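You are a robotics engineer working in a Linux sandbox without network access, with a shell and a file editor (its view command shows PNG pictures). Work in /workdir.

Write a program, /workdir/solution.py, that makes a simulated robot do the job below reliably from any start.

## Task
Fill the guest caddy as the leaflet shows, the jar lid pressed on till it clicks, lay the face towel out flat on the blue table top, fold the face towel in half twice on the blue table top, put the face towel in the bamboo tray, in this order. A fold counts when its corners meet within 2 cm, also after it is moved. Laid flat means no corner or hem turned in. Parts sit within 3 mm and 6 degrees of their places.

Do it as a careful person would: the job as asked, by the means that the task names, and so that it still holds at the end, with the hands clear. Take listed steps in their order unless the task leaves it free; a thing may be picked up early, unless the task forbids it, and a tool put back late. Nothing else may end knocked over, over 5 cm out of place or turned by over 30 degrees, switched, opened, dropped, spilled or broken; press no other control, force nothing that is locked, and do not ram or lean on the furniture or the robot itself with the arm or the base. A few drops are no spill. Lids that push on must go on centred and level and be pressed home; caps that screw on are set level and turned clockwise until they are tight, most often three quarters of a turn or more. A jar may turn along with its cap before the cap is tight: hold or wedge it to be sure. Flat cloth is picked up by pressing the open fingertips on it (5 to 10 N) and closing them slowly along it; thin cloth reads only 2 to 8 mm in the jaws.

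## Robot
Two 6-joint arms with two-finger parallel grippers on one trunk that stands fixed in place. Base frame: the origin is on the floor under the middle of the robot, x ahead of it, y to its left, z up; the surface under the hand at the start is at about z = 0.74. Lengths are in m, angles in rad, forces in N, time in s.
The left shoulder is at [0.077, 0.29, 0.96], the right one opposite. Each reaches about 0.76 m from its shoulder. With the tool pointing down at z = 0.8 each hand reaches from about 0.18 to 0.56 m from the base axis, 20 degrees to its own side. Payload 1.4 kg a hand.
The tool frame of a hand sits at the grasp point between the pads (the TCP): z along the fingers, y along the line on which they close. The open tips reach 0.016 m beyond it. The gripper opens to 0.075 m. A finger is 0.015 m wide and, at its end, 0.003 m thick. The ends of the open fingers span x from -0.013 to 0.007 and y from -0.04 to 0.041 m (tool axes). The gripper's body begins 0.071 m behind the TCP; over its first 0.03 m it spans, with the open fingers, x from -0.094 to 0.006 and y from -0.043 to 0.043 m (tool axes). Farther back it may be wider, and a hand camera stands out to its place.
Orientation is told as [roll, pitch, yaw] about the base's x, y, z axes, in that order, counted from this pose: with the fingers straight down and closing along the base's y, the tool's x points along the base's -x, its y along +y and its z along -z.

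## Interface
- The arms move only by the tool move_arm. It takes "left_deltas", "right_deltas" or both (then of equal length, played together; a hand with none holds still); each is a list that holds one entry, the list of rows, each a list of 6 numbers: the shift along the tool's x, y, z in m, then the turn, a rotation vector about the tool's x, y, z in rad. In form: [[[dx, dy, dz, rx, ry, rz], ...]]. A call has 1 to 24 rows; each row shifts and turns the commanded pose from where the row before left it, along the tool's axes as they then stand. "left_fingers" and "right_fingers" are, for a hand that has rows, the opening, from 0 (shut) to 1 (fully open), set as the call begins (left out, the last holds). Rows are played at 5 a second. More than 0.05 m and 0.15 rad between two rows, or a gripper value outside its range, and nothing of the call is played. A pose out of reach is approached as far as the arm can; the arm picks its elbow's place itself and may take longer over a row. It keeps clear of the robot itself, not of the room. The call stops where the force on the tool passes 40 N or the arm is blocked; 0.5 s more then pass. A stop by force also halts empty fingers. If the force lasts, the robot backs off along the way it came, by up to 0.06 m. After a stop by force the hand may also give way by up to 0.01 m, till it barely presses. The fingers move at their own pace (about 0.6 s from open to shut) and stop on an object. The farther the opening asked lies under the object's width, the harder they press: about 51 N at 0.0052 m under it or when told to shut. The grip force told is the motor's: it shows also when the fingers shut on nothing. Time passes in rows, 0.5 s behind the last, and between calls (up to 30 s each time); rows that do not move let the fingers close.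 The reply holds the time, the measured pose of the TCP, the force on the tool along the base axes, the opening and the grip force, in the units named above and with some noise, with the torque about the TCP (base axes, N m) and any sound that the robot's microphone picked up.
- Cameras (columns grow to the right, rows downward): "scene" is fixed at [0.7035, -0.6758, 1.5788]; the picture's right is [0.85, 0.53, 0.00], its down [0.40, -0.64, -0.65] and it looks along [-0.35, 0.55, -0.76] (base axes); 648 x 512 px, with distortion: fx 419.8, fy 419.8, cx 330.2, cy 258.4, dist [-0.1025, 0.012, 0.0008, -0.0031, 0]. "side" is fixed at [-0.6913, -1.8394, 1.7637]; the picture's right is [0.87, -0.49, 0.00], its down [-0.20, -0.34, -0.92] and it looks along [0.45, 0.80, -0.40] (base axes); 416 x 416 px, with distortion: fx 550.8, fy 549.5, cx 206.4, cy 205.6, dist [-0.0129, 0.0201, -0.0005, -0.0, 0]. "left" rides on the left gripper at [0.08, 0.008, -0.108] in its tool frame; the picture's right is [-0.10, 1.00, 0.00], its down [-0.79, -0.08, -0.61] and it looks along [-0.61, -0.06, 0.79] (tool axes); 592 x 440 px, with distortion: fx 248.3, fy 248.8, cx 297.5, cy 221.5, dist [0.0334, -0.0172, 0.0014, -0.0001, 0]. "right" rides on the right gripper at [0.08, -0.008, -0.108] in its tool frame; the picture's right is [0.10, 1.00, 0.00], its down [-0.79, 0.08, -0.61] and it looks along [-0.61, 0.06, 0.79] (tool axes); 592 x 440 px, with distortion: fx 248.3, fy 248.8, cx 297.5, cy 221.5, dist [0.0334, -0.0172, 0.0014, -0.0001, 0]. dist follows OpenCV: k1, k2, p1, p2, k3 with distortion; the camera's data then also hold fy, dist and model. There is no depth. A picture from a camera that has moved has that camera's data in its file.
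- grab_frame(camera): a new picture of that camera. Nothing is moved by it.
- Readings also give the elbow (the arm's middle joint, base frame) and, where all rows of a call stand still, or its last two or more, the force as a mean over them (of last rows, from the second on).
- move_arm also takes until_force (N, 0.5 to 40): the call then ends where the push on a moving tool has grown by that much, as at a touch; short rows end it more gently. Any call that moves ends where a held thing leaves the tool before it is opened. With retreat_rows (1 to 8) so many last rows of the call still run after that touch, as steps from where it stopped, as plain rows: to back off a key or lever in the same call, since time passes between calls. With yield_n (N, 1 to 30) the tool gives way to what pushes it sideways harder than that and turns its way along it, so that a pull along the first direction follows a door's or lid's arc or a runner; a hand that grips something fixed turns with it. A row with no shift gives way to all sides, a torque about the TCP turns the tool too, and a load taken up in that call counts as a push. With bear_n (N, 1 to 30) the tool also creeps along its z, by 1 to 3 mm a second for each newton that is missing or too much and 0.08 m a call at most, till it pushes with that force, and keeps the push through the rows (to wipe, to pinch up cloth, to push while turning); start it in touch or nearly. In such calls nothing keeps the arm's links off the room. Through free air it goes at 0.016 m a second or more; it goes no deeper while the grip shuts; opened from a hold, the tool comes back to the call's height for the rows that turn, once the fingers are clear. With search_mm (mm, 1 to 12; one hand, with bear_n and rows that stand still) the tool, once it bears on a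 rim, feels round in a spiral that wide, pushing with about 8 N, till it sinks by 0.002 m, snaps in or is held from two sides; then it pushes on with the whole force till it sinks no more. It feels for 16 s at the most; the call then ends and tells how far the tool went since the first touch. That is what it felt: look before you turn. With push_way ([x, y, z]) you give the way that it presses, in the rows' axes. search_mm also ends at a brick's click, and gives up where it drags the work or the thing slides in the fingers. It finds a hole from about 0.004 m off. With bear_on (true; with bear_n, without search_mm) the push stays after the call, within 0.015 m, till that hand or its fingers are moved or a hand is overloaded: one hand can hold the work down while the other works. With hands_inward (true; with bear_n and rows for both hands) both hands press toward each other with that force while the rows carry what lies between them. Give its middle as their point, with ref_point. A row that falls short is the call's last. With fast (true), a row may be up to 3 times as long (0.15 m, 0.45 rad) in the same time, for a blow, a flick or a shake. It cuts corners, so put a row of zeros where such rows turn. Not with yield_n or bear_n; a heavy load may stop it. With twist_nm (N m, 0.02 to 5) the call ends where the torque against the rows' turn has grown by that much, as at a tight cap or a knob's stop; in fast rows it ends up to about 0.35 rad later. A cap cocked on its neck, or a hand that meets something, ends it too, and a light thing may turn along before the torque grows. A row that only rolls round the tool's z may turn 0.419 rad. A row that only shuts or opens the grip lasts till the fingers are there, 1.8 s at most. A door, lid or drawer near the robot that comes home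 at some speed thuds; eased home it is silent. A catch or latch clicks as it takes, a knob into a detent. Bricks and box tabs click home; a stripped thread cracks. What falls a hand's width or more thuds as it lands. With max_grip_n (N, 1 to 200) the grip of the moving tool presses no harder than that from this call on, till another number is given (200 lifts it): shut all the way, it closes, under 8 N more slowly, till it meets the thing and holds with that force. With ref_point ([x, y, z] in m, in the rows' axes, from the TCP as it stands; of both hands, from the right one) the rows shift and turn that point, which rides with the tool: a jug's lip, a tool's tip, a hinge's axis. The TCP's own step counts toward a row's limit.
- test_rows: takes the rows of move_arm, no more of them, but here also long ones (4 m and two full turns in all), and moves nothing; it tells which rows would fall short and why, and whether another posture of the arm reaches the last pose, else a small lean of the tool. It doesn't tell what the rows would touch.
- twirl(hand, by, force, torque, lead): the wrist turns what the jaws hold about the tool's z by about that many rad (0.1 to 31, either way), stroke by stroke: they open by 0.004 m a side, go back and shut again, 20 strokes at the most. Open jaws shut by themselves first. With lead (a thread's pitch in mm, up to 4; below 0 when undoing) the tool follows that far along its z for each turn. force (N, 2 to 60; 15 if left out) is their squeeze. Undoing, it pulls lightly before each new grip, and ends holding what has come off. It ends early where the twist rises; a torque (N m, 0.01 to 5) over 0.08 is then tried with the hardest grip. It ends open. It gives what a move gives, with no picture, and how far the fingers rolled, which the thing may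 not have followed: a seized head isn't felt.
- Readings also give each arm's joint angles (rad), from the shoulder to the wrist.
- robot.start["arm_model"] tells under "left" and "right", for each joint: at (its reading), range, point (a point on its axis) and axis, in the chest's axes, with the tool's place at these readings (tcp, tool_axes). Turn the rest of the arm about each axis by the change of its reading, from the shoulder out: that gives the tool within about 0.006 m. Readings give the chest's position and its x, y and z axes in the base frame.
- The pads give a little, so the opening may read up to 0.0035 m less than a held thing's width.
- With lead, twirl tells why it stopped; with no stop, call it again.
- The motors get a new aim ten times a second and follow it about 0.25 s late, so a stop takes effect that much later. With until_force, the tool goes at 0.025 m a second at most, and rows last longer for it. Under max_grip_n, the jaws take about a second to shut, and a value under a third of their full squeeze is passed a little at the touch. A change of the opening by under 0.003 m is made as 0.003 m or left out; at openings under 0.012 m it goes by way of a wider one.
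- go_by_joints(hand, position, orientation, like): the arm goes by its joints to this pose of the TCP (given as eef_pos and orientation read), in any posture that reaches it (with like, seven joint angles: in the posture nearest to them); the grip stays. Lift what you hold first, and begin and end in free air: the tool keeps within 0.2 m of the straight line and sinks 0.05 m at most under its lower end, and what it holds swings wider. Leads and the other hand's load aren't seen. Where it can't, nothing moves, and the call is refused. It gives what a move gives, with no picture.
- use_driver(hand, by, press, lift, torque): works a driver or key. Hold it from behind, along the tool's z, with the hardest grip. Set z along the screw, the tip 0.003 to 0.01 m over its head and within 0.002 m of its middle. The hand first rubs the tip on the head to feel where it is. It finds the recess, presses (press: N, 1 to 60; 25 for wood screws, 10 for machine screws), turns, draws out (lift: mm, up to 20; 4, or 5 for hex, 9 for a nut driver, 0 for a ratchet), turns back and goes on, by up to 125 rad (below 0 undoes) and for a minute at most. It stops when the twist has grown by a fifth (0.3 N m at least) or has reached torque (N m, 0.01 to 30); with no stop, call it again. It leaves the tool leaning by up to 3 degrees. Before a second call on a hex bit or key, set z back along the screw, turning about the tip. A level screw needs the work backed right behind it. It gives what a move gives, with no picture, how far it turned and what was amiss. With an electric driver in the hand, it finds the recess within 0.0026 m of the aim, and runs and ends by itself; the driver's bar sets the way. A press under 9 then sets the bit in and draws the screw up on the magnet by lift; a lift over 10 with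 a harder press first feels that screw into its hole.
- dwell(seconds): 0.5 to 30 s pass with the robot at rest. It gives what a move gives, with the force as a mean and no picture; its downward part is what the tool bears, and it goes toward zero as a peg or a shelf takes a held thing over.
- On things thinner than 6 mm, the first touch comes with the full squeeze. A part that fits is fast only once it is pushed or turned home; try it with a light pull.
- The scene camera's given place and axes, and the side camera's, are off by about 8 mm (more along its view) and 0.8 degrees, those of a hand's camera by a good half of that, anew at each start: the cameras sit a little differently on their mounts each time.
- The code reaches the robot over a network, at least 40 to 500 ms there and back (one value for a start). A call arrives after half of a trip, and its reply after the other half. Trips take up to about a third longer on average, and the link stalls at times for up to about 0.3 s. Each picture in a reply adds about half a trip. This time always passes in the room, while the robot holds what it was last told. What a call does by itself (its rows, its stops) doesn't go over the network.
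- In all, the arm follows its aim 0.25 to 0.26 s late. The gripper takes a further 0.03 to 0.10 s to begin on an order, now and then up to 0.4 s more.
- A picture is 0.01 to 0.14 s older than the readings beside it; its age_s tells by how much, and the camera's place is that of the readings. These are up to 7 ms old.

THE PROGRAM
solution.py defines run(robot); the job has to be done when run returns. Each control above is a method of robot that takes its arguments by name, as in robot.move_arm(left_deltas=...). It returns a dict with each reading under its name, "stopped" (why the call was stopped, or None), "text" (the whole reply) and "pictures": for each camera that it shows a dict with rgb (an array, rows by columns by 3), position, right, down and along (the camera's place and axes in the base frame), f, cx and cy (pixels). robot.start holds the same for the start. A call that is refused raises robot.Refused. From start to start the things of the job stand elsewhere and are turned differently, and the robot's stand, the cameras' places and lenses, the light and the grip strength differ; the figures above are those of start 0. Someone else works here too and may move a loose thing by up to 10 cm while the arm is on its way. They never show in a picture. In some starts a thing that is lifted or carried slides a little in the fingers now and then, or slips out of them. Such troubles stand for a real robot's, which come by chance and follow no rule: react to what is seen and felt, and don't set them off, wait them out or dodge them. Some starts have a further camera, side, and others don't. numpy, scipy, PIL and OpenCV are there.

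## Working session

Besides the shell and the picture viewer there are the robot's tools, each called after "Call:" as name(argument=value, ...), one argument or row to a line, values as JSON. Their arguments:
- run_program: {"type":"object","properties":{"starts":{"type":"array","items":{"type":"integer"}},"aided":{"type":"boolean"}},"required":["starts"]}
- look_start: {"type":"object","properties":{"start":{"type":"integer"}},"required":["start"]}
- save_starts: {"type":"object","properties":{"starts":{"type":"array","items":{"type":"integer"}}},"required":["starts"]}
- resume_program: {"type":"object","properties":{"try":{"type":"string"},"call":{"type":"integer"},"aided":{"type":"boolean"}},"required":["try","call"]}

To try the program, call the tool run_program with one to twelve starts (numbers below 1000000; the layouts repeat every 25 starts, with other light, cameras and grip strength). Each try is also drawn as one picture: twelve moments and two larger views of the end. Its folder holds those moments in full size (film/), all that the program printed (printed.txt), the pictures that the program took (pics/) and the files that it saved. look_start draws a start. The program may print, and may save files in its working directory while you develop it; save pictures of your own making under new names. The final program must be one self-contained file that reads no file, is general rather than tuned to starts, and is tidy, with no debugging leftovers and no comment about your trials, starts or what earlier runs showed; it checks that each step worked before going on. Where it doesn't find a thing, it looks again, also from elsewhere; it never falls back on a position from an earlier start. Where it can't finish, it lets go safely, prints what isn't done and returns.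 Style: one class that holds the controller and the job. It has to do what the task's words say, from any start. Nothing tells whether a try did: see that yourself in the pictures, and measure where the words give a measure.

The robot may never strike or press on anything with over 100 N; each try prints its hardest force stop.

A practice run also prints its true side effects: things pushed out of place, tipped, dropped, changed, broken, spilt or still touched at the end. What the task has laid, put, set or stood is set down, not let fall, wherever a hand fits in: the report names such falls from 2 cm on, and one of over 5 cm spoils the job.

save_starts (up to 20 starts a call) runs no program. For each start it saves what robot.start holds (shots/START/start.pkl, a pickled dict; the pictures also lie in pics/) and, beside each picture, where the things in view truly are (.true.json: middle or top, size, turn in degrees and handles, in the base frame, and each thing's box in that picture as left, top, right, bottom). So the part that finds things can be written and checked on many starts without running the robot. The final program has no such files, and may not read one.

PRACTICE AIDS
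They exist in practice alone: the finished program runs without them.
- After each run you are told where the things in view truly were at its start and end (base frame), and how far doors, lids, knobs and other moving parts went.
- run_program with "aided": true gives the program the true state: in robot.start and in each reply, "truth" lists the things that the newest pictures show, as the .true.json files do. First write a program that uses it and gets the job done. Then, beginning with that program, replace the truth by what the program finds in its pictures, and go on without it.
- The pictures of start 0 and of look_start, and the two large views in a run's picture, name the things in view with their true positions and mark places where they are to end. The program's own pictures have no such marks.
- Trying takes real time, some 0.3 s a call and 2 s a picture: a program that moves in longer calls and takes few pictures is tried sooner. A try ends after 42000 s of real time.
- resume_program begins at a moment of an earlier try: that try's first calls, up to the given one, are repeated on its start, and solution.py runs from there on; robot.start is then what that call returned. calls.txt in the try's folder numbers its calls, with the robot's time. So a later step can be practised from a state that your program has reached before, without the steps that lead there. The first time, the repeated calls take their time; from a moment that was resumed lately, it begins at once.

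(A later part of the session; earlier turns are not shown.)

Call:
run_program(
  starts=[351,356,365,376,381,390,401,406,415,426,431,221],
  aided=true,
)

```text
start 351: the program ran to its end; ended at 944 s after 530 calls; force stops 0; side effects: none; picture: runs/057_start351/film.png
truly, at the start (base frame, m): tooth mug middle [0.414, 0.314, 0.782], turned -97.0 degrees; balm jar middle [0.3, 0.327, 0.767], turned -106.0 degrees; soap dish middle [0.385, 0.088, 0.753], turned -152.0 degrees; lotion bottle middle [0.445, 0.168, 0.784], turned -90.0 degrees; guest soap middle [0.39, 0.394, 0.751], turned -112.0 degrees; jar lid middle [0.341, 0.194, 0.747], turned -49.0 degrees; face towel middle [0.512, -0.199, 0.762], its own corners [[0.58, -0.107, 0.743], [0.553, -0.245, 0.743], [0.546, -0.296, 0.744], [0.394, -0.121, 0.749]], 31% lying open; blue table top top [0.63, -0.12, 0.74], turned -90.0 degrees; bamboo tray top [0.455, -0.47, 0.745], turned -90.0 degrees; guest caddy middle [0.53, 0.19, 0.751], turned -90.0 degrees; bamboo tray middle [0.455, -0.47, 0.751], turned -90.0 degrees
truly, at the end (base frame, m): tooth mug middle [0.414, 0.314, 0.782], turned -97.0 degrees; balm jar middle [0.3, 0.327, 0.767], turned -106.0 degrees; soap dish middle [0.385, 0.088, 0.753], turned -152.0 degrees; lotion bottle middle [0.445, 0.168, 0.784], turned -90.0 degrees; guest soap middle [0.39, 0.394, 0.751], turned -112.0 degrees; jar lid middle [0.341, 0.194, 0.747], turned -49.0 degrees; face towel middle [0.448, -0.314, 0.754], its own corners [[0.49, -0.375, 0.784], [0.478, -0.377, 0.742], [0.486, -0.377, 0.746], [0.495, -0.39, 0.784]], 26% lying open; blue table top top [0.63, -0.12, 0.74], turned -90.0 degrees; bamboo tray top [0.459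, -0.484, 0.745], turned -92.0 degrees; bamboo tray middle [0.459, -0.484, 0.751], turned -92.0 degrees
                                            ^^^^^^^^^^^^^^^^^^^^^^^^^^
SystemError: limit

start 356: the program ran to its end; ended at 975 s after 469 calls; force stops 0; side effects: none; picture: runs/057_start356/film.png
truly, at the start (base frame, m): tooth mug middle [0.426, 0.554, 0.782], turned 162.0 degrees; balm jar middle [0.328, 0.45, 0.767], turned 18.0 degrees; soap dish middle [0.294, 0.345, 0.753], turned 9.0 degrees; lotion bottle middle [0.255, 0.212, 0.784], turned -48.0 degrees; guest soap middle [0.258, 0.562, 0.751], turned 3.0 degrees; jar lid middle [0.385, 0.342, 0.747], turned -173.0 degrees; face towel middle [0.525, -0.006, 0.761], its own corners [[0.555, 0.11, 0.743], [0.57, -0.038, 0.743], [0.578, -0.097, 0.748], [0.406, 0.057, 0.749]], 33% lying open; blue table top top [0.58, 0.03, 0.74], turned -90.0 degrees; bamboo tray top [0.405, -0.32, 0.745], turned -90.0 degrees; guest caddy middle [0.48, 0.34, 0.751], turned -90.0 degrees; bamboo tray middle [0.405, -0.32, 0.751], turned -90.0 degrees; leaflet middle [0.671, 0.308, 0.873], turned -93.0 degrees
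truly, at the end (base frame, m): tooth mug middle [0.426, 0.554, 0.782], turned 162.0 degrees; balm jar middle [0.328, 0.45, 0.767], turned 18.0 degrees; soap dish middle [0.294, 0.345, 0.753], turned 9.0 degrees; lotion bottle middle [0.255, 0.212, 0.784], turned -48.0 degrees; guest soap middle [0.258, 0.562, 0.751], turned 3.0 degrees; jar lid middle [0.385, 0.342, 0.747], turned -173.0 degrees; face towel middle [0.349, -0.052, 0.743], its own corners [[0.446, -0.228, 0.745], [0.171, -0.144, 0.741], [0.234, 0.109, 0.744], [0.525, 0.06, 0.744]], 96% lying open; blue table top top [0.58, 0.03, 0.74], turned -90.0 degrees; bamboo tray top [0.401, -0.334, 0.745], turned -94.0 degrees; bamboo tray middle [0.401, -0.334, 0.751], turned -94.0 degrees; guest caddy middle [0.48, 0.34, 0.751], turned -90.0 degrees
Towel: spoilt
Towel: spoilt
Towel: spoilt
Towel: spoilt
                                            ^^^^^^^^^^^^^^^^^^^^^^^^^^
SystemError: limit

start 365: the program ran to its end; ended at 976 s after 624 calls; force stops 0; side effects: none; picture: runs/057_start365/film.png
truly, at the start (base frame, m): tooth mug middle [0.229, 0.433, 0.782], turned -3.0 degrees; balm jar middle [0.325, 0.409, 0.767], turned -77.0 degrees; soap dish middle [0.297, 0.264, 0.753], turned -113.0 degrees; lotion bottle middle [0.22, 0.306, 0.784], turned -90.0 degrees; guest soap middle [0.224, 0.524, 0.751], turned -160.0 degrees; jar lid middle [0.389, 0.57, 0.747], turned -75.0 degrees; face towel middle [0.419, 0.001, 0.76], its own corners [[0.451, 0.113, 0.743], [0.476, -0.032, 0.743], [0.484, -0.084, 0.749], [0.282, 0.04, 0.748]], 35% lying open; blue table top top [0.53, 0.03, 0.74], turned -90.0 degrees; bamboo tray top [0.355, -0.32, 0.745], turned -90.0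 degrees; guest caddy middle [0.43, 0.34, 0.751], turned -90.0 degrees; bamboo tray middle [0.355, -0.32, 0.751], turned -90.0 degrees; leaflet middle [0.688, 0.349, 0.873], turned -107.0 degrees
truly, at the end (base frame, m): tooth mug middle [0.229, 0.433, 0.782], turned -3.0 degrees; balm jar middle [0.325, 0.409, 0.767], turned -77.0 degrees; soap dish middle [0.297, 0.264, 0.753], turned -113.0 degrees; lotion bottle middle [0.22, 0.306, 0.784], turned -90.0 degrees; guest soap middle [0.224, 0.524, 0.751], turned -160.0 degrees; jar lid middle [0.389, 0.57, 0.747], turned -75.0 degrees; face towel middle [0.383, -0.074, 0.756], its own corners [[0.298, -0.083, 0.743], [0.397, -0.16, 0.743], [0.415, 0.036, 0.743], [0.462, 0.075, 0.755]], 37% lying open; blue table top top [0.53, 0.03, 0.74], turned -90.0 degrees; bamboo tray top [0.353, -0.321, 0.745], turned -90.0 degrees; bamboo tray middle [0.353, -0.321, 0.751], turned -90.0 degrees; guest caddy middle [0.43, 0.34, 0.751], turned -90.0 degrees; leaflet middle [0.688, 0.349, 0.873], turned -107.0 degrees
Towel: missed a layer of the towel
Towel: the towel is not where it was seen
                                            ^^^^^^^^^^^^^^^^^^^^^^^^^^
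SystemError: limit

start 376: the program ran to its end; ended at 963 s after 435 calls; force stops 0; side effects: none; picture: runs/057_start376/film.png
truly, at the start (base frame, m): tooth mug middle [0.414, 0.314, 0.782], turned -97.0 degrees; balm jar middle [0.301, 0.327, 0.767], turned -106.0 degrees; soap dish middle [0.385, 0.088, 0.753], turned -152.0 degrees; lotion bottle middle [0.445, 0.168, 0.784], turned -90.0 degrees; guest soap middle [0.39, 0.394, 0.751], turned -112.0 degrees; jar lid middle [0.341, 0.194, 0.747], turned -49.0 degrees; face towel middle [0.511, -0.2, 0.762], its own corners [[0.58, -0.107, 0.743], [0.553, -0.245, 0.743], [0.546, -0.296, 0.744], [0.394, -0.121, 0.749]], 31% lying open; blue table top top [0.63, -0.12, 0.74], turned -90.0 degrees; bamboo tray top [0.455, -0.47, 0.745], turned -90.0 degrees; bamboo tray middle [0.455, -0.47, 0.751], turned -90.0 degrees; guest caddy middle [0.53, 0.19, 0.751], turned -90.0 degrees
truly, at the end (base frame, m): tooth mug middle [0.414, 0.314, 0.782], turned -97.0 degrees; balm jar middle [0.301, 0.327, 0.767], turned -106.0 degrees; soap dish middle [0.385, 0.088, 0.753], turned -152.0 degrees; lotion bottle middle [0.445, 0.168, 0.784], turned -90.0 degrees; guest soap middle [0.39, 0.394, 0.751], turned -112.0 degrees; jar lid middle [0.341, 0.194, 0.747], turned -49.0 degrees; face towel middle [0.399, -0.147, 0.745], its own corners [[0.322, -0.269, 0.75], [0.503, -0.28, 0.743], [0.548, -0.019, 0.743], [0.322, 0.011, 0.77]], 83% lying open; blue table top top [0.63, -0.12, 0.74], turned -90.0 degrees; bamboo tray top [0.455, -0.47, 0.745], turned -90.0 degrees; bamboo tray middle [0.455, -0.47, 0.751], turned -90.0 degrees; guest caddy middle [0.53, 0.19, 0.751], turned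 -90.0 degrees
Towel: the left hand cannot reach [ 0.613 -0.057  0.797]
Towel: the left hand cannot reach [ 0.579 -0.066  0.797]
Towel: the left hand cannot reach [ 0.581 -0.078  0.797]
                                            ^^^^^^^^^^^^^^^^^^^^^^^^^^
SystemError: limit

start 381: the program ran to its end; ended at 959 s after 613 calls; force stops 0; side effects: gs tray was pushed out of place; picture: runs/057_start381/film.png
truly, at the start (base frame, m): tooth mug middle [0.426, 0.553, 0.782], turned 162.0 degrees; balm jar middle [0.328, 0.45, 0.767], turned 18.0 degrees; soap dish middle [0.294, 0.345, 0.753], turned 9.0 degrees; lotion bottle middle [0.255, 0.212, 0.784], turned -48.0 degrees; guest soap middle [0.259, 0.562, 0.751], turned 3.0 degrees; jar lid middle [0.385, 0.342, 0.747], turned -173.0 degrees; face towel middle [0.525, -0.006, 0.761], its own corners [[0.555, 0.11, 0.743], [0.57, -0.038, 0.743], [0.578, -0.097, 0.748], [0.406, 0.057, 0.749]], 33% lying open; bamboo tray top [0.405, -0.32, 0.745], turned -90.0 degrees; guest caddy middle [0.48, 0.34, 0.751], turned -90.0 degrees; leaflet middle [0.671, 0.307, 0.873], turned -93.0 degrees; bamboo tray middle [0.405, -0.32, 0.751], turned -90.0 degrees
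truly, at the end (base frame, m): tooth mug middle [0.426, 0.553, 0.782], turned 162.0 degrees; balm jar middle [0.328, 0.45, 0.767], turned 18.0 degrees; soap dish middle [0.294, 0.345, 0.753], turned 9.0 degrees; lotion bottle middle [0.255, 0.212, 0.784], turned -48.0 degrees; guest soap middle [0.259, 0.562, 0.751], turned 3.0 degrees; jar lid middle [0.385, 0.342, 0.747], turned -173.0 degrees; face towel middle [0.442, -0.083, 0.743], its own corners [[0.578, -0.242, 0.743], [0.594, 0.055, 0.747], [0.311, 0.074, 0.743], [0.285, -0.216, 0.754]], 99% lying open; blue table top top [0.58, 0.03, 0.74], turned -90.0 degrees; bamboo tray top [0.368, -0.395, 0.745], turned -118.0 degrees; bamboo tray middle [0.368, -0.395, 0.751], turned -118.0 degrees; guest caddy middle [0.48, 0.34, 0.751], turned -90.0 degrees; leaflet middle [0.671, 0.307, 0.873], turned -93.0 degrees
Towel: the towel is too close to the tray's rim
Towel: the towel is too close to the tray's rim
Towel: no way to take the towel's edge
Towel: the towel is too close to the tray's rim
                                            ^^^^^^^^^^^^^^^^^^^^^^^^^^
SystemError: limit

start 390: the program ran to its end; ended at 909 s after 603 calls; force stops 0; side effects: none; picture: runs/057_start390/film.png
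truly, at the start (base frame, m): tooth mug middle [0.229, 0.433, 0.782], turned -3.0 degrees; balm jar middle [0.325, 0.409, 0.767], turned -77.0 degrees; soap dish middle [0.297, 0.264, 0.753], turned -113.0 degrees; lotion bottle middle [0.22, 0.306, 0.784], turned -90.0 degrees; guest soap middle [0.224, 0.524, 0.751], turned -160.0 degrees; jar lid middle [0.389, 0.57, 0.747], turned -75.0 degrees; face towel middle [0.419, 0.001, 0.76], its own corners [[0.451, 0.113, 0.743], [0.476, -0.032, 0.743], [0.484, -0.084, 0.749], [0.282, 0.04, 0.748]], 35% lying open; blue table top top [0.53, 0.03, 0.74], turned -90.0 degrees; bamboo tray top [0.355, -0.32, 0.745], turned -90.0 degrees; guest caddy middle [0.43, 0.34, 0.751], turned -90.0 degrees; bamboo tray middle [0.355, -0.32, 0.751], turned -90.0 degrees
truly, at the end (base frame, m): tooth mug middle [0.229, 0.433, 0.782], turned -3.0 degrees; balm jar middle [0.325, 0.409, 0.767], turned -77.0 degrees; soap dish middle [0.297, 0.264, 0.753], turned -113.0 degrees; lotion bottle middle [0.22, 0.306, 0.784], turned -90.0 degrees; guest soap middle [0.224, 0.524, 0.751], turned -160.0 degrees; jar lid middle [0.389, 0.57, 0.747], turned -75.0 degrees; face towel middle [0.549, -0.244, 0.754], its own corners [[0.568, -0.345, 0.753], [0.567, -0.337, 0.749], [0.565, -0.338, 0.743], [0.57, -0.316, 0.766]], 27% lying open; blue table top top [0.53, 0.03, 0.74], turned -90.0 degrees; bamboo tray top [0.355, -0.32, 0.745], turned -90.0 degrees; bamboo tray middle [0.355, -0.32, 0.751], turned -90.0 degrees; guest caddy middle [0.43, 0.34, 0.751], turned -90.0 degrees; glazed planter middle [0.785, -0.44, 0.825], turned -90.0 degrees; leaflet middle [0.688, 0.349, 0.873], turned -107.0 degrees
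Towel: missed the towel
Towel: missed the towel
Towel: missed the towel
                                            ^^^^^^^^^^^^^^^^^^^^^^^^^^
SystemError: limit

start 401: the program ran to its end; ended at 920 s after 432 calls; force stops 0; side effects: none; picture: runs/057_start401/film.png
truly, at the start (base frame, m): tooth mug middle [0.414, 0.314, 0.782], turned -97.0 degrees; balm jar middle [0.301, 0.327, 0.767], turned -106.0 degrees; soap dish middle [0.385, 0.088, 0.753], turned -152.0 degrees; lotion bottle middle [0.445, 0.168, 0.784], turned -90.0 degrees; guest soap middle [0.39, 0.394, 0.751], turned -112.0 degrees; jar lid middle [0.341, 0.194, 0.747], turned -49.0 degrees; face towel middle [0.511, -0.2, 0.762], its own corners [[0.58, -0.107, 0.743], [0.553, -0.245, 0.743], [0.546, -0.296, 0.744], [0.394, -0.121, 0.749]], 31% lying open; blue table top top [0.63, -0.12, 0.74], turned -90.0 degrees; bamboo tray top [0.455, -0.47, 0.745], turned -90.0 degrees; guest caddy middle [0.53, 0.19, 0.751], turned -90.0 degrees; bamboo tray middle [0.455, -0.47, 0.751], turned -90.0 degrees
truly, at the end (base frame, m): tooth mug middle [0.414, 0.314, 0.782], turned -97.0 degrees; balm jar middle [0.301, 0.327, 0.767], turned -106.0 degrees; soap dish middle [0.385, 0.088, 0.753], turned -152.0 degrees; lotion bottle middle [0.445, 0.168, 0.784], turned -90.0 degrees; guest soap middle [0.39, 0.394, 0.751], turned -112.0 degrees; jar lid middle [0.341, 0.194, 0.747], turned -49.0 degrees; face towel middle [0.377, -0.149, 0.747], its own corners [[0.457, -0.074, 0.75], [0.397, 0.042, 0.743], [0.52, -0.226, 0.745], [0.379, -0.282, 0.749]], 58% lying open; blue table top top [0.63, -0.12, 0.74], turned -90.0 degrees; bamboo tray top [0.455,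 -0.475, 0.745], turned -89.0 degrees; bamboo tray middle [0.455, -0.475, 0.751], turned -89.0 degrees; guest caddy middle [0.53, 0.19, 0.751], turned -90.0 degrees
Towel: spoilt
Towel: the towel is not where it was seen
                                            ^^^^^^^^^^^^^^^^^^^^^^^^^^
SystemError: limit

start 406: the program ran to its end; ended at 980 s after 615 calls; force stops 0; side effects: none; picture: runs/057_start406/film.png
truly, at the start (base frame, m): tooth mug middle [0.426, 0.553, 0.782], turned 162.0 degrees; balm jar middle [0.328, 0.45, 0.767], turned 18.0 degrees; soap dish middle [0.294, 0.345, 0.753], turned 9.0 degrees; lotion bottle middle [0.255, 0.212, 0.784], turned -48.0 degrees; guest soap middle [0.259, 0.562, 0.751], turned 3.0 degrees; jar lid middle [0.385, 0.342, 0.747], turned -173.0 degrees; face towel middle [0.525, -0.006, 0.761], its own corners [[0.555, 0.11, 0.743], [0.57, -0.038, 0.743], [0.578, -0.097, 0.748], [0.406, 0.057, 0.749]], 33% lying open; blue table top top [0.58, 0.03, 0.74], turned -90.0 degrees; bamboo tray top [0.405, -0.32, 0.745], turned -90.0 degrees; guest caddy middle [0.48, 0.34, 0.751], turned -90.0 degrees; bamboo tray middle [0.405, -0.32, 0.751], turned -90.0 degrees
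truly, at the end (base frame, m): tooth mug middle [0.426, 0.553, 0.782], turned 162.0 degrees; balm jar middle [0.328, 0.45, 0.767], turned 18.0 degrees; soap dish middle [0.294, 0.345, 0.753], turned 9.0 degrees; lotion bottle middle [0.255, 0.212, 0.784], turned -48.0 degrees; guest soap middle [0.259, 0.562, 0.751], turned 3.0 degrees; jar lid middle [0.385, 0.342, 0.747], turned -173.0 degrees; face towel middle [0.434, -0.202, 0.752], its own corners [[0.48, -0.292, 0.744], [0.495, -0.261, 0.76], [0.493, -0.283, 0.753], [0.49, -0.29, 0.748]], 28% lying open; blue table top top [0.58, 0.03, 0.74], turned -90.0 degrees; bamboo tray top [0.38, -0.383, 0.745], turned -109.0 degrees; bamboo tray middle [0.38, -0.383, 0.751], turned -109.0 degrees; guest caddy middle [0.48, 0.34, 0.751], turned -90.0 degrees; glazed planter middle [0.835, -0.44, 0.825], turned -90.0 degrees; leaflet middle [0.671, 0.307, 0.873], turned -93.0 degrees
Towel: the towel is too close to the tray's rim
Towel: no way to take the towel's edge
Towel: no way to take the towel's edge
Towel: no way to take the towel's edge
                                            ^^^^^^^^^^^^^^^^^^^^^^^^^^
SystemError: limit

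start 415: the program ran to its end; ended at 945 s after 496 calls; force stops 0; side effects: none; picture: runs/057_start415/film.png
truly, at the start (base frame, m): tooth mug middle [0.229, 0.432, 0.782], turned -3.0 degrees; balm jar middle [0.325, 0.409, 0.767], turned -77.0 degrees; soap dish middle [0.297, 0.264, 0.753], turned -113.0 degrees; lotion bottle middle [0.22, 0.306, 0.784], turned -90.0 degrees; guest soap middle [0.224, 0.524, 0.751], turned -160.0 degrees; jar lid middle [0.39, 0.57, 0.747], turned -75.0 degrees; face towel middle [0.419, 0.001, 0.76], its own corners [[0.451, 0.113, 0.743], [0.476, -0.032, 0.743], [0.484, -0.084, 0.749], [0.282, 0.04, 0.748]], 35% lying open; blue table top top [0.53, 0.03, 0.74], turned -90.0 degrees; bamboo tray top [0.355, -0.32, 0.745], turned -90.0 degrees; guest caddy middle [0.43, 0.34, 0.751], turned -90.0 degrees; bamboo tray middle [0.355, -0.32, 0.751], turned -90.0 degrees; leaflet middle [0.688, 0.348, 0.873], turned -107.0 degrees
truly, at the end (base frame, m): tooth mug middle [0.229, 0.432, 0.782], turned -3.0 degrees; balm jar middle [0.325, 0.409, 0.767], turned -77.0 degrees; soap dish middle [0.297, 0.264, 0.753], turned -113.0 degrees; lotion bottle middle [0.22, 0.306, 0.784], turned -90.0 degrees; guest soap middle [0.224, 0.524, 0.751], turned -160.0 degrees; jar lid middle [0.39, 0.57, 0.747], turned -75.0 degrees; face towel middle [0.367, -0.029, 0.748], its own corners [[0.478, 0.047, 0.743], [0.37, 0.154, 0.743], [0.478, -0.121, 0.743], [0.391, -0.168, 0.743]], 53% lying open; blue table top top [0.53, 0.03, 0.74], turned -90.0 degrees; bamboo tray top [0.355, -0.32, 0.745], turned -90.0 degrees; bamboo tray middle [0.355, -0.32, 0.751], turned -90.0 degrees; guest caddy middle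 [0.43, 0.34, 0.751], turned -90.0 degrees
Towel: missed a layer of the towel
Towel: missed the towel
Towel: missed the towel
                                            ^^^^^^^^^^^^^^^^^^^^^^^^^^
SystemError: limit

start 426: the program ran to its end; ended at 1024 s after 584 calls; force stops 0; side effects: none; picture: runs/057_start426/film.png
truly, at the start (base frame, m): tooth mug middle [0.414, 0.314, 0.782], turned -97.0 degrees; balm jar middle [0.301, 0.327, 0.767], turned -106.0 degrees; soap dish middle [0.385, 0.088, 0.753], turned -152.0 degrees; lotion bottle middle [0.445, 0.168, 0.784], turned -90.0 degrees; guest soap middle [0.39, 0.394, 0.751], turned -112.0 degrees; jar lid middle [0.341, 0.194, 0.747], turned -49.0 degrees; face towel middle [0.511, -0.2, 0.762], its own corners [[0.58, -0.107, 0.743], [0.553, -0.245, 0.743], [0.546, -0.296, 0.744], [0.394, -0.121, 0.749]], 31% lying open; blue table top top [0.63, -0.12, 0.74], turned -90.0 degrees; bamboo tray top [0.455, -0.47, 0.745], turned -90.0 degrees; guest caddy middle [0.53, 0.19, 0.751], turned -90.0 degrees
truly, at the end (base frame, m): tooth mug middle [0.414, 0.314, 0.782], turned -97.0 degrees; balm jar middle [0.301, 0.327, 0.767], turned -106.0 degrees; soap dish middle [0.385, 0.088, 0.753], turned -152.0 degrees; lotion bottle middle [0.445, 0.168, 0.784], turned -90.0 degrees; guest soap middle [0.39, 0.394, 0.751], turned -112.0 degrees; jar lid middle [0.341, 0.194, 0.747], turned -49.0 degrees; face towel middle [0.396, -0.298, 0.756], its own corners [[0.446, -0.368, 0.745], [0.446, -0.354, 0.778], [0.453, -0.368, 0.753], [0.458, -0.363, 0.749]], 26% lying open; blue table top top [0.63, -0.12, 0.74], turned -90.0 degrees; bamboo tray top [0.454, -0.475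, 0.745], turned -89.0 degrees; bamboo tray middle [0.454, -0.475, 0.751], turned -89.0 degrees; guest caddy middle [0.53, 0.19, 0.751], turned -90.0 degrees
Towel: missed the towel
Towel: no way to take the towel's edge
                                            ^^^^^^^^^^^^^^^^^^^^^^^^^^
SystemError: limit

start 431: the program ran to its end; ended at 906 s after 391 calls; force stops 0; side effects: none; picture: runs/057_start431/film.png
truly, at the start (base frame, m): tooth mug middle [0.426, 0.554, 0.782], turned 162.0 degrees; balm jar middle [0.328, 0.45, 0.767], turned 18.0 degrees; soap dish middle [0.294, 0.345, 0.753], turned 9.0 degrees; lotion bottle middle [0.255, 0.212, 0.784], turned -48.0 degrees; guest soap middle [0.258, 0.562, 0.751], turned 3.0 degrees; jar lid middle [0.385, 0.342, 0.747], turned -173.0 degrees; face towel middle [0.525, -0.006, 0.761], its own corners [[0.555, 0.11, 0.743], [0.57, -0.038, 0.743], [0.578, -0.097, 0.748], [0.406, 0.057, 0.749]], 33% lying open; blue table top top [0.58, 0.03, 0.74], turned -90.0 degrees; bamboo tray top [0.405, -0.32, 0.745], turned -90.0 degrees; guest caddy middle [0.48, 0.34, 0.751], turned -90.0 degrees; leaflet middle [0.671, 0.308, 0.873], turned -93.0 degrees; bamboo tray middle [0.405, -0.32, 0.751], turned -90.0 degrees
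truly, at the end (base frame, m): tooth mug middle [0.426, 0.554, 0.782], turned 162.0 degrees; balm jar middle [0.328, 0.45, 0.767], turned 18.0 degrees; soap dish middle [0.294, 0.345, 0.753], turned 9.0 degrees; lotion bottle middle [0.255, 0.212, 0.784], turned -48.0 degrees; guest soap middle [0.258, 0.562, 0.751], turned 3.0 degrees; jar lid middle [0.385, 0.342, 0.747], turned -173.0 degrees; face towel middle [0.374, -0.029, 0.743], its own corners [[0.525, -0.171, 0.743], [0.228, -0.181, 0.743], [0.222, 0.114, 0.749], [0.515, 0.125, 0.743]], 100% lying open; blue table top top [0.58, 0.03, 0.74], turned -90.0 degrees; bamboo tray top [0.405, -0.32, 0.745], turned -90.0 degrees; bamboo tray middle [0.405, -0.32, 0.751], turned -90.0 degrees; guest caddy middle [0.48, 0.34, 0.751], turned -90.0 degrees
Towel: spoilt
                                            ^^^^^^^^^^^^^^^^^^^^^^^^^^
SystemError: limit

start 221: the program ran to its end; ended at 985 s after 486 calls; force stops 0; side effects: none; picture: runs/057_start221/film.png
truly, at the start (base frame, m): tooth mug middle [0.511, 0.531, 0.782], turned 90.0 degrees; balm jar middle [0.339, 0.154, 0.767], turned 143.0 degrees; soap dish middle [0.304, 0.44, 0.753], turned -97.0 degrees; lotion bottle middle [0.411, 0.192, 0.784], turned 170.0 degrees; guest soap middle [0.421, 0.358, 0.751], turned 25.0 degrees; jar lid middle [0.389, 0.559, 0.747], turned 138.0 degrees; face towel middle [0.568, -0.045, 0.761], its own corners [[0.639, 0.046, 0.743], [0.598, -0.09, 0.742], [0.585, -0.15, 0.747], [0.461, 0.056, 0.749]], 34% lying open; blue table top top [0.63, 0.03, 0.74], turned -90.0 degrees; bamboo tray top [0.455, -0.32, 0.745], turned -90.0 degrees; guest caddy middle [0.53, 0.34, 0.751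], turned -90.0 degrees; bamboo tray middle [0.455, -0.32, 0.751], turned -90.0 degrees
truly, at the end (base frame, m): tooth mug middle [0.529, 0.433, 0.79], turned 125.0 degrees; balm jar middle [0.53, 0.373, 0.775], turned 124.0 degrees; soap dish middle [0.529, 0.309, 0.761], turned -90.0 degrees; lotion bottle middle [0.531, 0.246, 0.792], turned 170.0 degrees; guest soap middle [0.528, 0.309, 0.775], turned 90.0 degrees; jar lid middle [0.53, 0.373, 0.802], turned 132.0 degrees; face towel middle [0.468, -0.141, 0.753], its own corners [[0.542, -0.189, 0.769], [0.522, -0.212, 0.743], [0.531, -0.212, 0.75], [0.539, -0.209, 0.772]], 25% lying open; blue table top top [0.63, 0.03, 0.74], turned -90.0 degrees; bamboo tray top [0.455, -0.32, 0.745], turned -90.0 degrees; bamboo tray middle [0.455, -0.32, 0.751], turned -90.0 degrees; glazed planter middle [0.885, -0.44, 0.825], turned -90.0 degrees
Towel: missed a layer of the towel
Towel: missed a layer of the towel
Towel: missed a layer of the towel
Towel: missed the towel
                                            ^^^^^^^^^^^^^^^^^^^^^^^^^^
SystemError: limit
```

```bash
cd /workdir/dev && ./seq.sh 057
```

```text
221: lay@160(0.98) f1@182(8,12,12,8) ! f2@198(w299) down@201(0.51) ! f2@214(w300) down@217(0.51) ! f2@230(w304) down@233(0.51) down@255(0.36) tug@256(0.36) lay@279(0.47) lay@303(0.97) ! lay@338(0.96) down@341(1.0) lay@365(1.0) lay@386(1.0) f1@408(6,9,9,6) f2@428(w38) ! down@485(0.25) even@486(0.25) 
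351: lay@51(0.53) lay@80(0.98) lay@116(0.96) lay@143(0.89) lay@177(1.0) f1@204(11,20,20,11) down@225(0.41) tug@226(0.41) lay@256(0.48) lay@284(1.0) lay@312(1.0) f1@338(11,9,9,11) f2@356(w28) ! down@410(0.26) even@411(0.26) ! down@470(0.26) even@471(0.26) ! down@529(0.26) even@530(0.26) 
356: down@33(0.47) tug@34(0.47) lay@65(0.85) lay@96(0.98) f1@126(50,50,32,32) f2@146(w57) ! down@165(0.32) even@166(0.32) down@173(0.32) ! down@192(0.32) even@193(0.32) down@200(0.32) ! down@219(0.31) even@220(0.31) down@227(0.31) ! down@263(0.31) even@264(0.31) down@271(0.31) down@293(0.48) tug@294(0.48) lay@320(0.76) lay@354(1.0) f1@385(15,15,20,20) down@408(0.4) tug@409(0.4) lay@437(0.76) lay@469(0.96) 
365: lay@39(0.98) lay@66(1.0) f1@97(6,10,10,6) f2@117(w25) ! down@146(0.28) even@147(0.28) ! down@214(0.28) even@215(0.28) ! down@278(0.27) even@279(0.27) ! down@336(0.28) even@337(0.28) ! tray@403(w37) down@406(0.28) tray@443(w95) END(w95) down@472(0.42) tug@473(0.42) ! lay@485(0.42) down@488(0.42) lay@515(0.7) lay@549(1.0) f1@583(6,6,11,11) f2@603(w34) down@623(0.37) tug@624(0.37) 
376: lay@37(0.94) ! lay@77(0.96) down@80(0.98) f1@102(14,19,19,14) down@123(0.37) tug@124(0.37) lay@151(0.74) lay@176(0.99) f1@205(14,33,33,14) down@228(0.39) tug@229(0.39) lay@256(0.71) lay@284(0.99) ! lay@320(0.97) down@323(1.0) lay@352(0.85) ! lay@392(0.86) down@395(0.89) lay@435(0.83) 
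381: lay@33(0.96) lay@68(1.0) f1@95(8,6,6,8) f2@115(w28) ! down@176(0.28) even@177(0.28) ! down@232(0.29) even@233(0.29) ! down@283(0.27) even@284(0.27) ! down@332(0.27) even@333(0.27) ! tray@388(w20) down@391(0.28) ! tray@444(w20) down@447(0.27) ! tray@495(w20) down@498(0.27) ! tray@540(w18) down@543(0.28) down@559(0.48) tug@560(0.48) lay@587(0.7) lay@613(0.99) 
390: lay@34(0.94) lay@67(0.88) ! lay@111(0.86) down@114(0.87) lay@137(0.87) ! lay@178(0.88) down@181(0.88) ! lay@253(0.85) down@256(0.87) lay@287(1.0) f1@314(8,4,4,8) f2@334(w25) ! down@394(0.28) even@395(0.28) ! down@462(0.26) even@463(0.26) ! down@534(0.27) even@535(0.27) ! down@602(0.27) even@603(0.27) 
401: lay@50(0.9) lay@103(0.99) lay@151(0.88) lay@180(0.98) lay@208(1.0) f1@235(8,8,21,21) f2@255(w24) ! down@312(0.27) even@313(0.27) ! down@350(0.26) even@351(0.26) down@360(0.26) down@392(0.43) tug@393(0.43) ! lay@403(0.43) down@406(0.43) lay@432(0.58) 
406: down@33(0.48) tug@34(0.48) lay@58(0.99) f1@85(9,11,11,9) f2@105(w36) ! down@163(0.24) even@164(0.24) ! down@216(0.26) even@217(0.26) ! down@259(0.26) even@260(0.26) ! down@313(0.26) even@314(0.26) ! tray@371(w36) down@374(0.27) ! tray@403(w34) down@406(0.27) ! tray@418(w34) down@421(0.27) ! tray@432(w34) down@435(0.27) down@452(0.51) tug@453(0.51) lay@492(0.92) lay@518(0.99) f1@546(12,10,10,12) f2@566(w33) ! down@614(0.28) even@615(0.28) 
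415: lay@42(0.99) lay@70(1.0) f1@97(5,12,12,5) ! f2@111(w301) down@114(0.52) f2@132(w224) ! tug@169(0.35) down@172(0.35) lay@201(0.61) lay@236(0.99) f1@268(8,8,6,6) f2@287(w211) down@308(0.43) tug@309(0.43) lay@334(0.65) lay@365(1.0) ! lay@416(0.99) down@419(1.0) f1@446(10,10,26,26) down@467(0.49) tug@468(0.49) lay@496(0.53) 
426: lay@53(0.96) ! lay@119(0.96) down@122(0.99) f1@158(21,11,11,21) down@180(0.43) tug@181(0.43) lay@213(0.61) lay@242(1.0) f1@264(6,11,11,6) f2@282(w30) ! down@333(0.26) even@334(0.26) ! down@355(0.26) even@356(0.26) ! down@367(0.26) even@368(0.26) ! down@379(0.26) even@380(0.26) ! tray@390(w11) down@393(0.26) down@415(0.56) tug@416(0.56) lay@464(0.63) lay@486(1.0) f1@507(13,4,4,13) f2@525(w25) ! down@583(0.26) even@584(0.26) 
431: down@33(0.45) tug@34(0.45) lay@62(0.86) lay@90(1.0) f1@120(47,47,26,26) f2@140(w45) ! down@159(0.29) even@160(0.29) down@170(0.29) down@201(0.33) tug@202(0.33) down@225(0.43) tug@226(0.43) lay@253(1.0) lay@282(0.98) f1@311(30,30,51,51) down@334(0.32) tug@335(0.32) lay@363(0.77) lay@391(1.0) 
```

```bash
cd /workdir/dev && grep -h -E 'TROUBLE (even|tray|f2|lay|tug)|NEATEN failed' ../runs/057_start*/log.txt | sed -E 's/^\[[0-9 ]+\] //; s/\[.*//' | sort | uniq -c | sort -rn; sed -n '/STEP even/,$p' ../runs/057_start381/log.txt | cut -c1-230 | head -70
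```

```text
     20 NEATEN failed the towel's corners do not meet
     14 TROUBLE even missed a layer of the towel
     11 TROUBLE even no way to take the towel's edge
      6 TROUBLE lay missed the towel
      6 TROUBLE even the towel is too close to the tray's rim
      5 TROUBLE tray no way to take the towel's edge
      4 TROUBLE tray the towel is too close to the tray's rim
      4 TROUBLE f2 missed a layer of the towel
      3 TROUBLE lay the left hand cannot reach 
      2 TROUBLE lay the towel is not where it was seen
      2 TROUBLE even the towel's corners do not meet
      1 TROUBLE tug missed the towel
      1 TROUBLE tray missed a layer of the towel
      1 NEATEN failed stopped in row 6 (right hand): the held thing left the tool; the commanded pose is now the measured one
      1 NEATEN failed right hand out of reach, approached as far as the arm can
[118 269] STEP even
[118 269] NEATEN table 8.0
[120 273] near right [539, -160] [0, -2]
[120 273] NEARVIEW table corner [539, -160] top [517, -133] gap 35
[121 273] wipe.see [[517, -142, 768], [523, -153, 743], [529, -154, 748], [538, -160, 754]] open 0.28 near [13, 6, 6, 11] wide 28 [75.0, 75.0] []
[124 279] settle tries 2 err [-1.4, -0.2, -2.5] from [1.2, 0.7, 2.9] 
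[126 281] wipe.press [[514, -141, 770], [522, -153, 743], [528, -155, 749], [537, -160, 755]] open 0.27 near [14, 6, 6, 10] wide 30 [75.0, 2.2] [[477, -111, 752]]
[126 281] F [-0.8 -0.5  6.5]
[128 284] settle tries 2 err [-2.9, 0.4, -0.6] from [-20.1, 24.1, 0.0] 
[129 284] wipe.done [[529, -162, 770], [537, -175, 743], [543, -176, 749], [552, -182, 755]] open 0.27 near [15, 6, 6, 11] wide 30 [75.0, 2.2] [[494, -135, 751]]
[132 288] near right [553, -183] [13, -23]
[134 289] near right [552, -182] [0, 1]
[134 289] NEARVIEW table corner [552, -182] top [534, -159] gap 29
[135 289] wipe.see [[532, -165, 769], [537, -175, 743], [542, -177, 748], [552, -183, 754]] open 0.28 near [11, 5, 5, 12] wide 27 [75.0, 74.7] []
[137 294] settle tries 1 err [-0.3, 0.2, -0.3] from [-0.9, -0.3, -2.6] 
[139 296] wipe.press [[528, -165, 768], [535, -176, 743], [541, -178, 749], [550, -184, 756]] open 0.27 near [13, 6, 6, 11] wide 29 [75.0, 3.2] [[493, -138, 751]]
[139 296] F [-3.2 -0.7  6.8]
[142 301] settle tries 3 err [0.3, -0.5, 0.8] from [-16.2, 19.6, 0.0] 
[143 301] wipe.done [[543, -184, 767], [548, -195, 743], [553, -197, 749], [563, -204, 756]] open 0.26 near [12, 5, 5, 12] wide 28 [75.0, 3.5] [[510, -158, 752]]
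[146 304] near right [565, -202] [12, -20]
[148 306] near right [565, -203] [0, -1]
[148 306] NEARVIEW table corner [565, -203] top [546, -183] gap 27
[149 306] wipe.see [[544, -186, 765], [547, -196, 743], [552, -197, 748], [562, -204, 753]] open 0.27 near [10, 5, 5, 12] wide 25 [75.0, 75.0] []
[150 309] settle tries 0 err [1.1, -0.8, 0.9] from [1.1, -0.8, 0.9] 
[152 311] wipe.press [[536, -187, 766], [544, -197, 743], [549, -198, 749], [559, -205, 756]] open 0.27 near [13, 5, 5, 12] wide 29 [75.0, 3.6] [[504, -158, 751]]
[152 311] F [-0.5 -0.6  7. ]
[155 317] settle tries 3 err [-0.9, -3.2, 0.1] from [-15.8, 17.0, 0.0] 
[156 317] wipe.done [[546, -198, 760], [550, -208, 743], [555, -209, 749], [561, -217, 761]] open 0.26 near [11, 5, 5, 10] wide 24 [75.0, 3.4] [[519, -179, 751]]
[159 321] near right [571, -212] [6, -9]
[159 321] NEARVIEW table corner [571, -212] top [551, -194] gap 27
[160 321] wipe.see [[547, -196, 764], [549, -207, 743], [554, -209, 748], [561, -217, 754]] open 0.27 near [11, 5, 5, 11] wide 25 [75.0, 75.0] []
[160 321] NEATEN failed the towel's corners do not meet
[162 321] even.n [[547, -196, 764], [549, -207, 743], [554, -209, 748], [561, -217, 754]] open 0.27 near [11, 5, 5, 11] wide 25 [75.0, 75.0] []
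[162 321] VARIANT lift E 0.5
[164 324] near right [572, -211] [32, -52]
[166 326] near right [571, -211] [-1, -1]
[169 331] settle tries 2 err [-2.5, 0.6, -1.7] from [1.4, 0.9, 1.7] 
[172 337] grip [(0.0478, 0.0)]
[173 340] TROUBLE even missed a layer of the towel
[173 340] STEP down 
[174 342] grip [(0.0415, 0.0), (0.0424, 0.0)]
[176 343] down.end [[546, -175, 762], [546, -190, 743], [548, -192, 749], [555, -196, 756]] open 0.28 near [15, 3, 3, 8] wide 23 [41.5, 42.4] []
[177 343] even.end [[546, -175, 762], [546, -190, 743], [548, -192, 749], [555, -196, 756]] open 0.28 near [15, 3, 3, 8] wide 23 [41.5, 42.4] []
[180 347] look [[546, -175, 762], [546, -190, 743], [548, -192, 749], [555, -196, 756]] open 0.28 near [15, 3, 3, 8] wide 23 [41.5, 75.0] []
[180 347] see_towel neat [2, 3] seen 1.00 area 0.0229 [[387, -70], [404, -209], [561, -190], [541, -39]] sides [141, 158, 152, 157] missing [6, 3, 3, 4] misfit 4 rag [6, 8, 8] hems [1.1, 1.9, 2.1]
[181 347] STEP even
[181 347] NEATEN table 8.0
[183 351] near right [561, -193] [0, -3]
[183 351] NEARVIEW table corner [561, -193] top [555, -174] gap 20
[184 351] wipe.see [[546, -175, 762], [546, -190, 743], [548, -192, 749], [555, -196, 756]] open 0.28 near [15, 3, 3, 8] wide 23 [41.5, 75.0] []
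[187 357] settle tries 2 err [-1.6, -1.4, -2.4] from [-0.8, 1.0, -3.0] 
[189 359] wipe.press [[541, -174, 763], [544, -191, 743], [545, -193, 749], [552, -196, 760]] open 0.27 near [17, 2, 2, 8] wide 25 [41.5, 2.0] [[517, -146, 751]]
[189 359] F [-0.4 -0.3  7.2]
[192 363] settle tries 3 err [-0.9, 3.1, 0.4] from [-4.8, 15.3, 0.0] 
[193 363] wipe.done [[543, -183, 763], [546, -199, 743], [547, -201, 749], [554, -205, 759]] open 0.27 near [16, 2, 2, 8] wide 25 [41.5, 2.0] [[520, -158, 751]]
[196 367] near right [561, -205] [-1, -12]
[196 367] NEARVIEW table corner [561, -205] top [550, -186] gap 22
[197 367] wipe.see [[545, -185, 763], [545, -200, 743], [546, -202, 749], [554, -206, 756]] open 0.27 near [15, 2, 2, 9] wide 23 [41.5, 75.0] []
[198 370] settle tries 0 err [0.6, -0.2, -0.8] from [0.6, -0.2, -0.8] 
[200 372] wipe.press [[542, -186, 759], [543, -201, 743], [544, -203, 749], [551, -207, 759]] open 0.27 near [15, 2, 2, 8] wide 23 [41.5, 2.2] [[512, -160, 751]]
[200 372] F [1.3 0.5 5.7]
[203 376] settle tries 3 err [0.8, -0.7, 0.5] from [-8.6, 16.0, 0.0] 
[204 376] wipe.done [[549, -201, 759], [549, -216, 743], [551, -218, 749], [557, -222, 759]] open 0.27 near [15, 3, 3, 7] wide 22 [41.5, 2.2] [[522, -177, 752]]
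[207 379] near right [565, -219] [5, -14]
[207 379] NEARVIEW table corner [565, -219] top [553, -200] gap 23
[208 379] wipe.see [[550, -201, 762], [549, -216, 743], [551, -218, 749], [557, -222, 756]] open 0.27 near [15, 3, 3, 7] wide 22 [41.5, 75.0] []
[211 385] settle tries 2 err [-1.1, -0.4, -1.3] from [1.2, 1.2, -0.1] 
[213 387] wipe.press [[546, -202, 759], [545, -217, 743], [547, -219, 749], [553, -223, 760]] open 0.26 near [15, 3, 3, 7] wide 22 [41.5, 2.0] [[515, -174, 751]]
[213 387] F [-1.   0.1  6.1]
[216 391] settle tries 3 err [-0.8, 0.6, 0.6] from [-9.7, 16.0, 0.0] 
```

```bash
cd /workdir/dev && cat > e1.py <<'E'
import re,glob,ast,numpy as np
N=np.linalg.norm
rows=[]
for d in sorted(glob.glob('/workdir/runs/057_start*')):
    s=d[-3:]; force=None; prev=None
    for l in open(d+'/log.txt'):
        if 'NEATEN t' in l: force=float(l.split()[-1]); kind=l.split()[3]; prev=None; k=0
        if 'NEARVIEW' in l: gap=int(l.split()[-1])
        m=re.match(r'\[(\d+) \d+\] (wipe\.\w+) (\[\[.*?\]\]) open .*wide (\d+) \[.*?\] (.*)',l)
        if m:
            c=np.array(ast.literal_eval(m[3]),float); w=int(m[4])
            if m[2]=='wipe.see':
                if prev is not None and done: rows.append((force,s,kind,k,prev[1],w,prev[2],gap,N((c-prev[0])[:,:2],axis=1)[np.argsort(prev[0][:,2])].round().astype(int).tolist())); k+=1
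                prev=(c,w,gap); done=False
            if m[2]=='wipe.done': done=True
for f in (2.5,5,8):
    R=[r for r in rows if r[0]==f]; print(f,len(R),'dw',np.mean([r[5]-r[4] for r in R]).round(1),'moves',np.mean([r[8] for r in R],0).round(1),'gap-w',np.mean([r[6]-r[4] for r in R]).round(1),np.std([r[6]-r[4] for r in R]).round(1))
    print('   ',' '.join('%s:%d>%d'%(r[1],r[4],r[5]) for r in R))
E
python e1.py; python e3.py 057 | cut -c1-170
```

```text
2.5 18 dw -0.8 moves [13.9 14.9 15.7 16.8] gap-w -1.5 4.6
    365:27>28 365:28>29 365:29>31 381:20>19 381:19>19 390:27>28 390:28>29 390:29>29 406:24>21 406:21>20 406:20>22 406:33>34 406:34>34 406:34>34 426:30>32 426:32>32 426:32>19 426:19>11
5 36 dw -0.7 moves [13.4 13.8 14.7 15.3] gap-w -1.8 4.1
    221:38>41 221:41>40 221:40>30 351:28>28 351:28>27 351:27>22 351:22>15 351:15>17 351:17>22 351:22>24 351:24>22 356:54>54 365:29>29 365:29>29 365:29>29 365:22>22 365:22>23 365:23>27 381:23>22 381:22>20 381:20>20 390:25>25 390:25>26 390:26>26 390:28>29 390:29>28 390:28>29 401:24>23 401:23>23 401:23>22 401:22>14 401:14>14 406:22>22 406:22>18 406:19>23 406:23>18
8 34 dw -0.8 moves [13.3 12.8 13.7 13.9] gap-w -0.6 2.9
    365:29>29 365:29>29 365:29>29 381:28>27 381:27>25 381:25>25 381:23>23 381:23>22 381:22>23 381:20>19 381:19>20 381:20>20 381:20>20 381:20>20 381:20>20 381:20>19 381:19>19 381:19>20 381:20>20 381:20>19 381:19>20 390:31>30 390:30>30 390:30>29 406:36>36 406:36>35 406:35>24 406:18>18 406:18>19 406:19>19 406:36>34 426:25>24 426:24>23 426:23>16
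057_221 434 even w0  38 END w30 jaws []
057_351 359 even w0  28 lift D 0.8 END w22 jaws []
057_351 425 even w0  22 lift D 0.8 END w22 jaws []
057_351 486 even w0  22 lift C 0.5 END w21 jaws []
057_356 149 even w0  57 lift B 0.8 END w62 jaws [4.0]
057_356 176 even w0  62 lift D 0.5 END w61 jaws [2.1]
057_356 203 even w0  61 lift B 0.5 END w54 jaws [4.0]
057_356 230 even w0  54 lift E 0.5 END w55 jaws [6.3]
057_365 123 even w0  25 lift D 0.5 END w29 jaws [3.3]
057_365 151 even w0  29 lift E 0.5 END w29 jaws [5.5]
057_365 219 even w0  29 lift B 0.8 END w22 jaws [7.3]
057_365 283 even w0  22 lift B 0.8 END w27 jaws [5.5]
057_365 344 tray w0  27 lift D 0.5 END w37 jaws [2.0]
057_365 412 tray w0  37 lift A 0.5 s1 w47 z[0, 0, 2, 20] c2 w126 j 7.7 up3 c4 w84 END w95 jaws [8.6]
057_381 118 even w0  28 lift E 0.5 END w23 jaws [5.6]
057_381 181 even w0  23 lift C 0.5 END w23 jaws []
057_381 237 even w0  23 lift C 0.5 END w20 jaws []
057_381 288 even w0  20 lift E 0.8 END w20 jaws []
057_381 340 tray w0  20 lift C 0.5 END w20 jaws []
057_381 397 tray w0  20 lift A 0.8 END w20 jaws []
057_381 450 tray w0  20 lift D 0.8 END w20 jaws []
057_381 501 tray w0  20 lift A 0.8 END w18 jaws []
057_390 337 even w0  25 lift D 0.8 END w31 jaws [2.7]
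057_390 402 even w0  31 lift E 0.5 END w28 jaws [2.7]
057_390 470 even w0  28 lift C 0.5 END w27 jaws [0.0]
057_390 545 even w0  27 lift D 0.5 END w29 jaws [0.0]
057_401 258 even w0  24 lift D 0.8 END w22 jaws []
057_401 317 even w0  22 lift E 0.8 END w14 jaws []
057_406 108 even w0  36 lift A 0.5 END w24 jaws []
057_406 171 even w0  24 lift C 0.5 END w22 jaws []
057_406 225 even w0  22 lift C 0.8 END w18 jaws []
057_406 268 even w0  18 lift A 0.5 END w19 jaws []
057_406 322 tray w0  19 lift E 0.5 END w36 jaws []
057_406 380 tray w0  36 lift E 0.5 END w34 jaws []
057_406 410 tray w0  34 lift C 0.5 END w34 jaws []
057_406 424 tray w0  34 lift C 0.8 END w34 jaws []
057_406 569 even w0  33 END w34 jaws []
057_426 285 even w0  30 lift C 0.5 END w19 jaws []
057_426 338 even w0  19 lift B 0.8 END w11 jaws []
057_426 360 even w0  11 lift B 0.8 END w11 jaws []
057_426 372 even w0  11 lift D 0.5 END w11 jaws []
057_426 384 tray w0  11 lift C 0.5 END w11 jaws []
057_426 528 even w0  25 lift C 0.5 END w16 jaws []
057_431 143 even w0  45 lift A 0.5 END w42 jaws [6.3]
```

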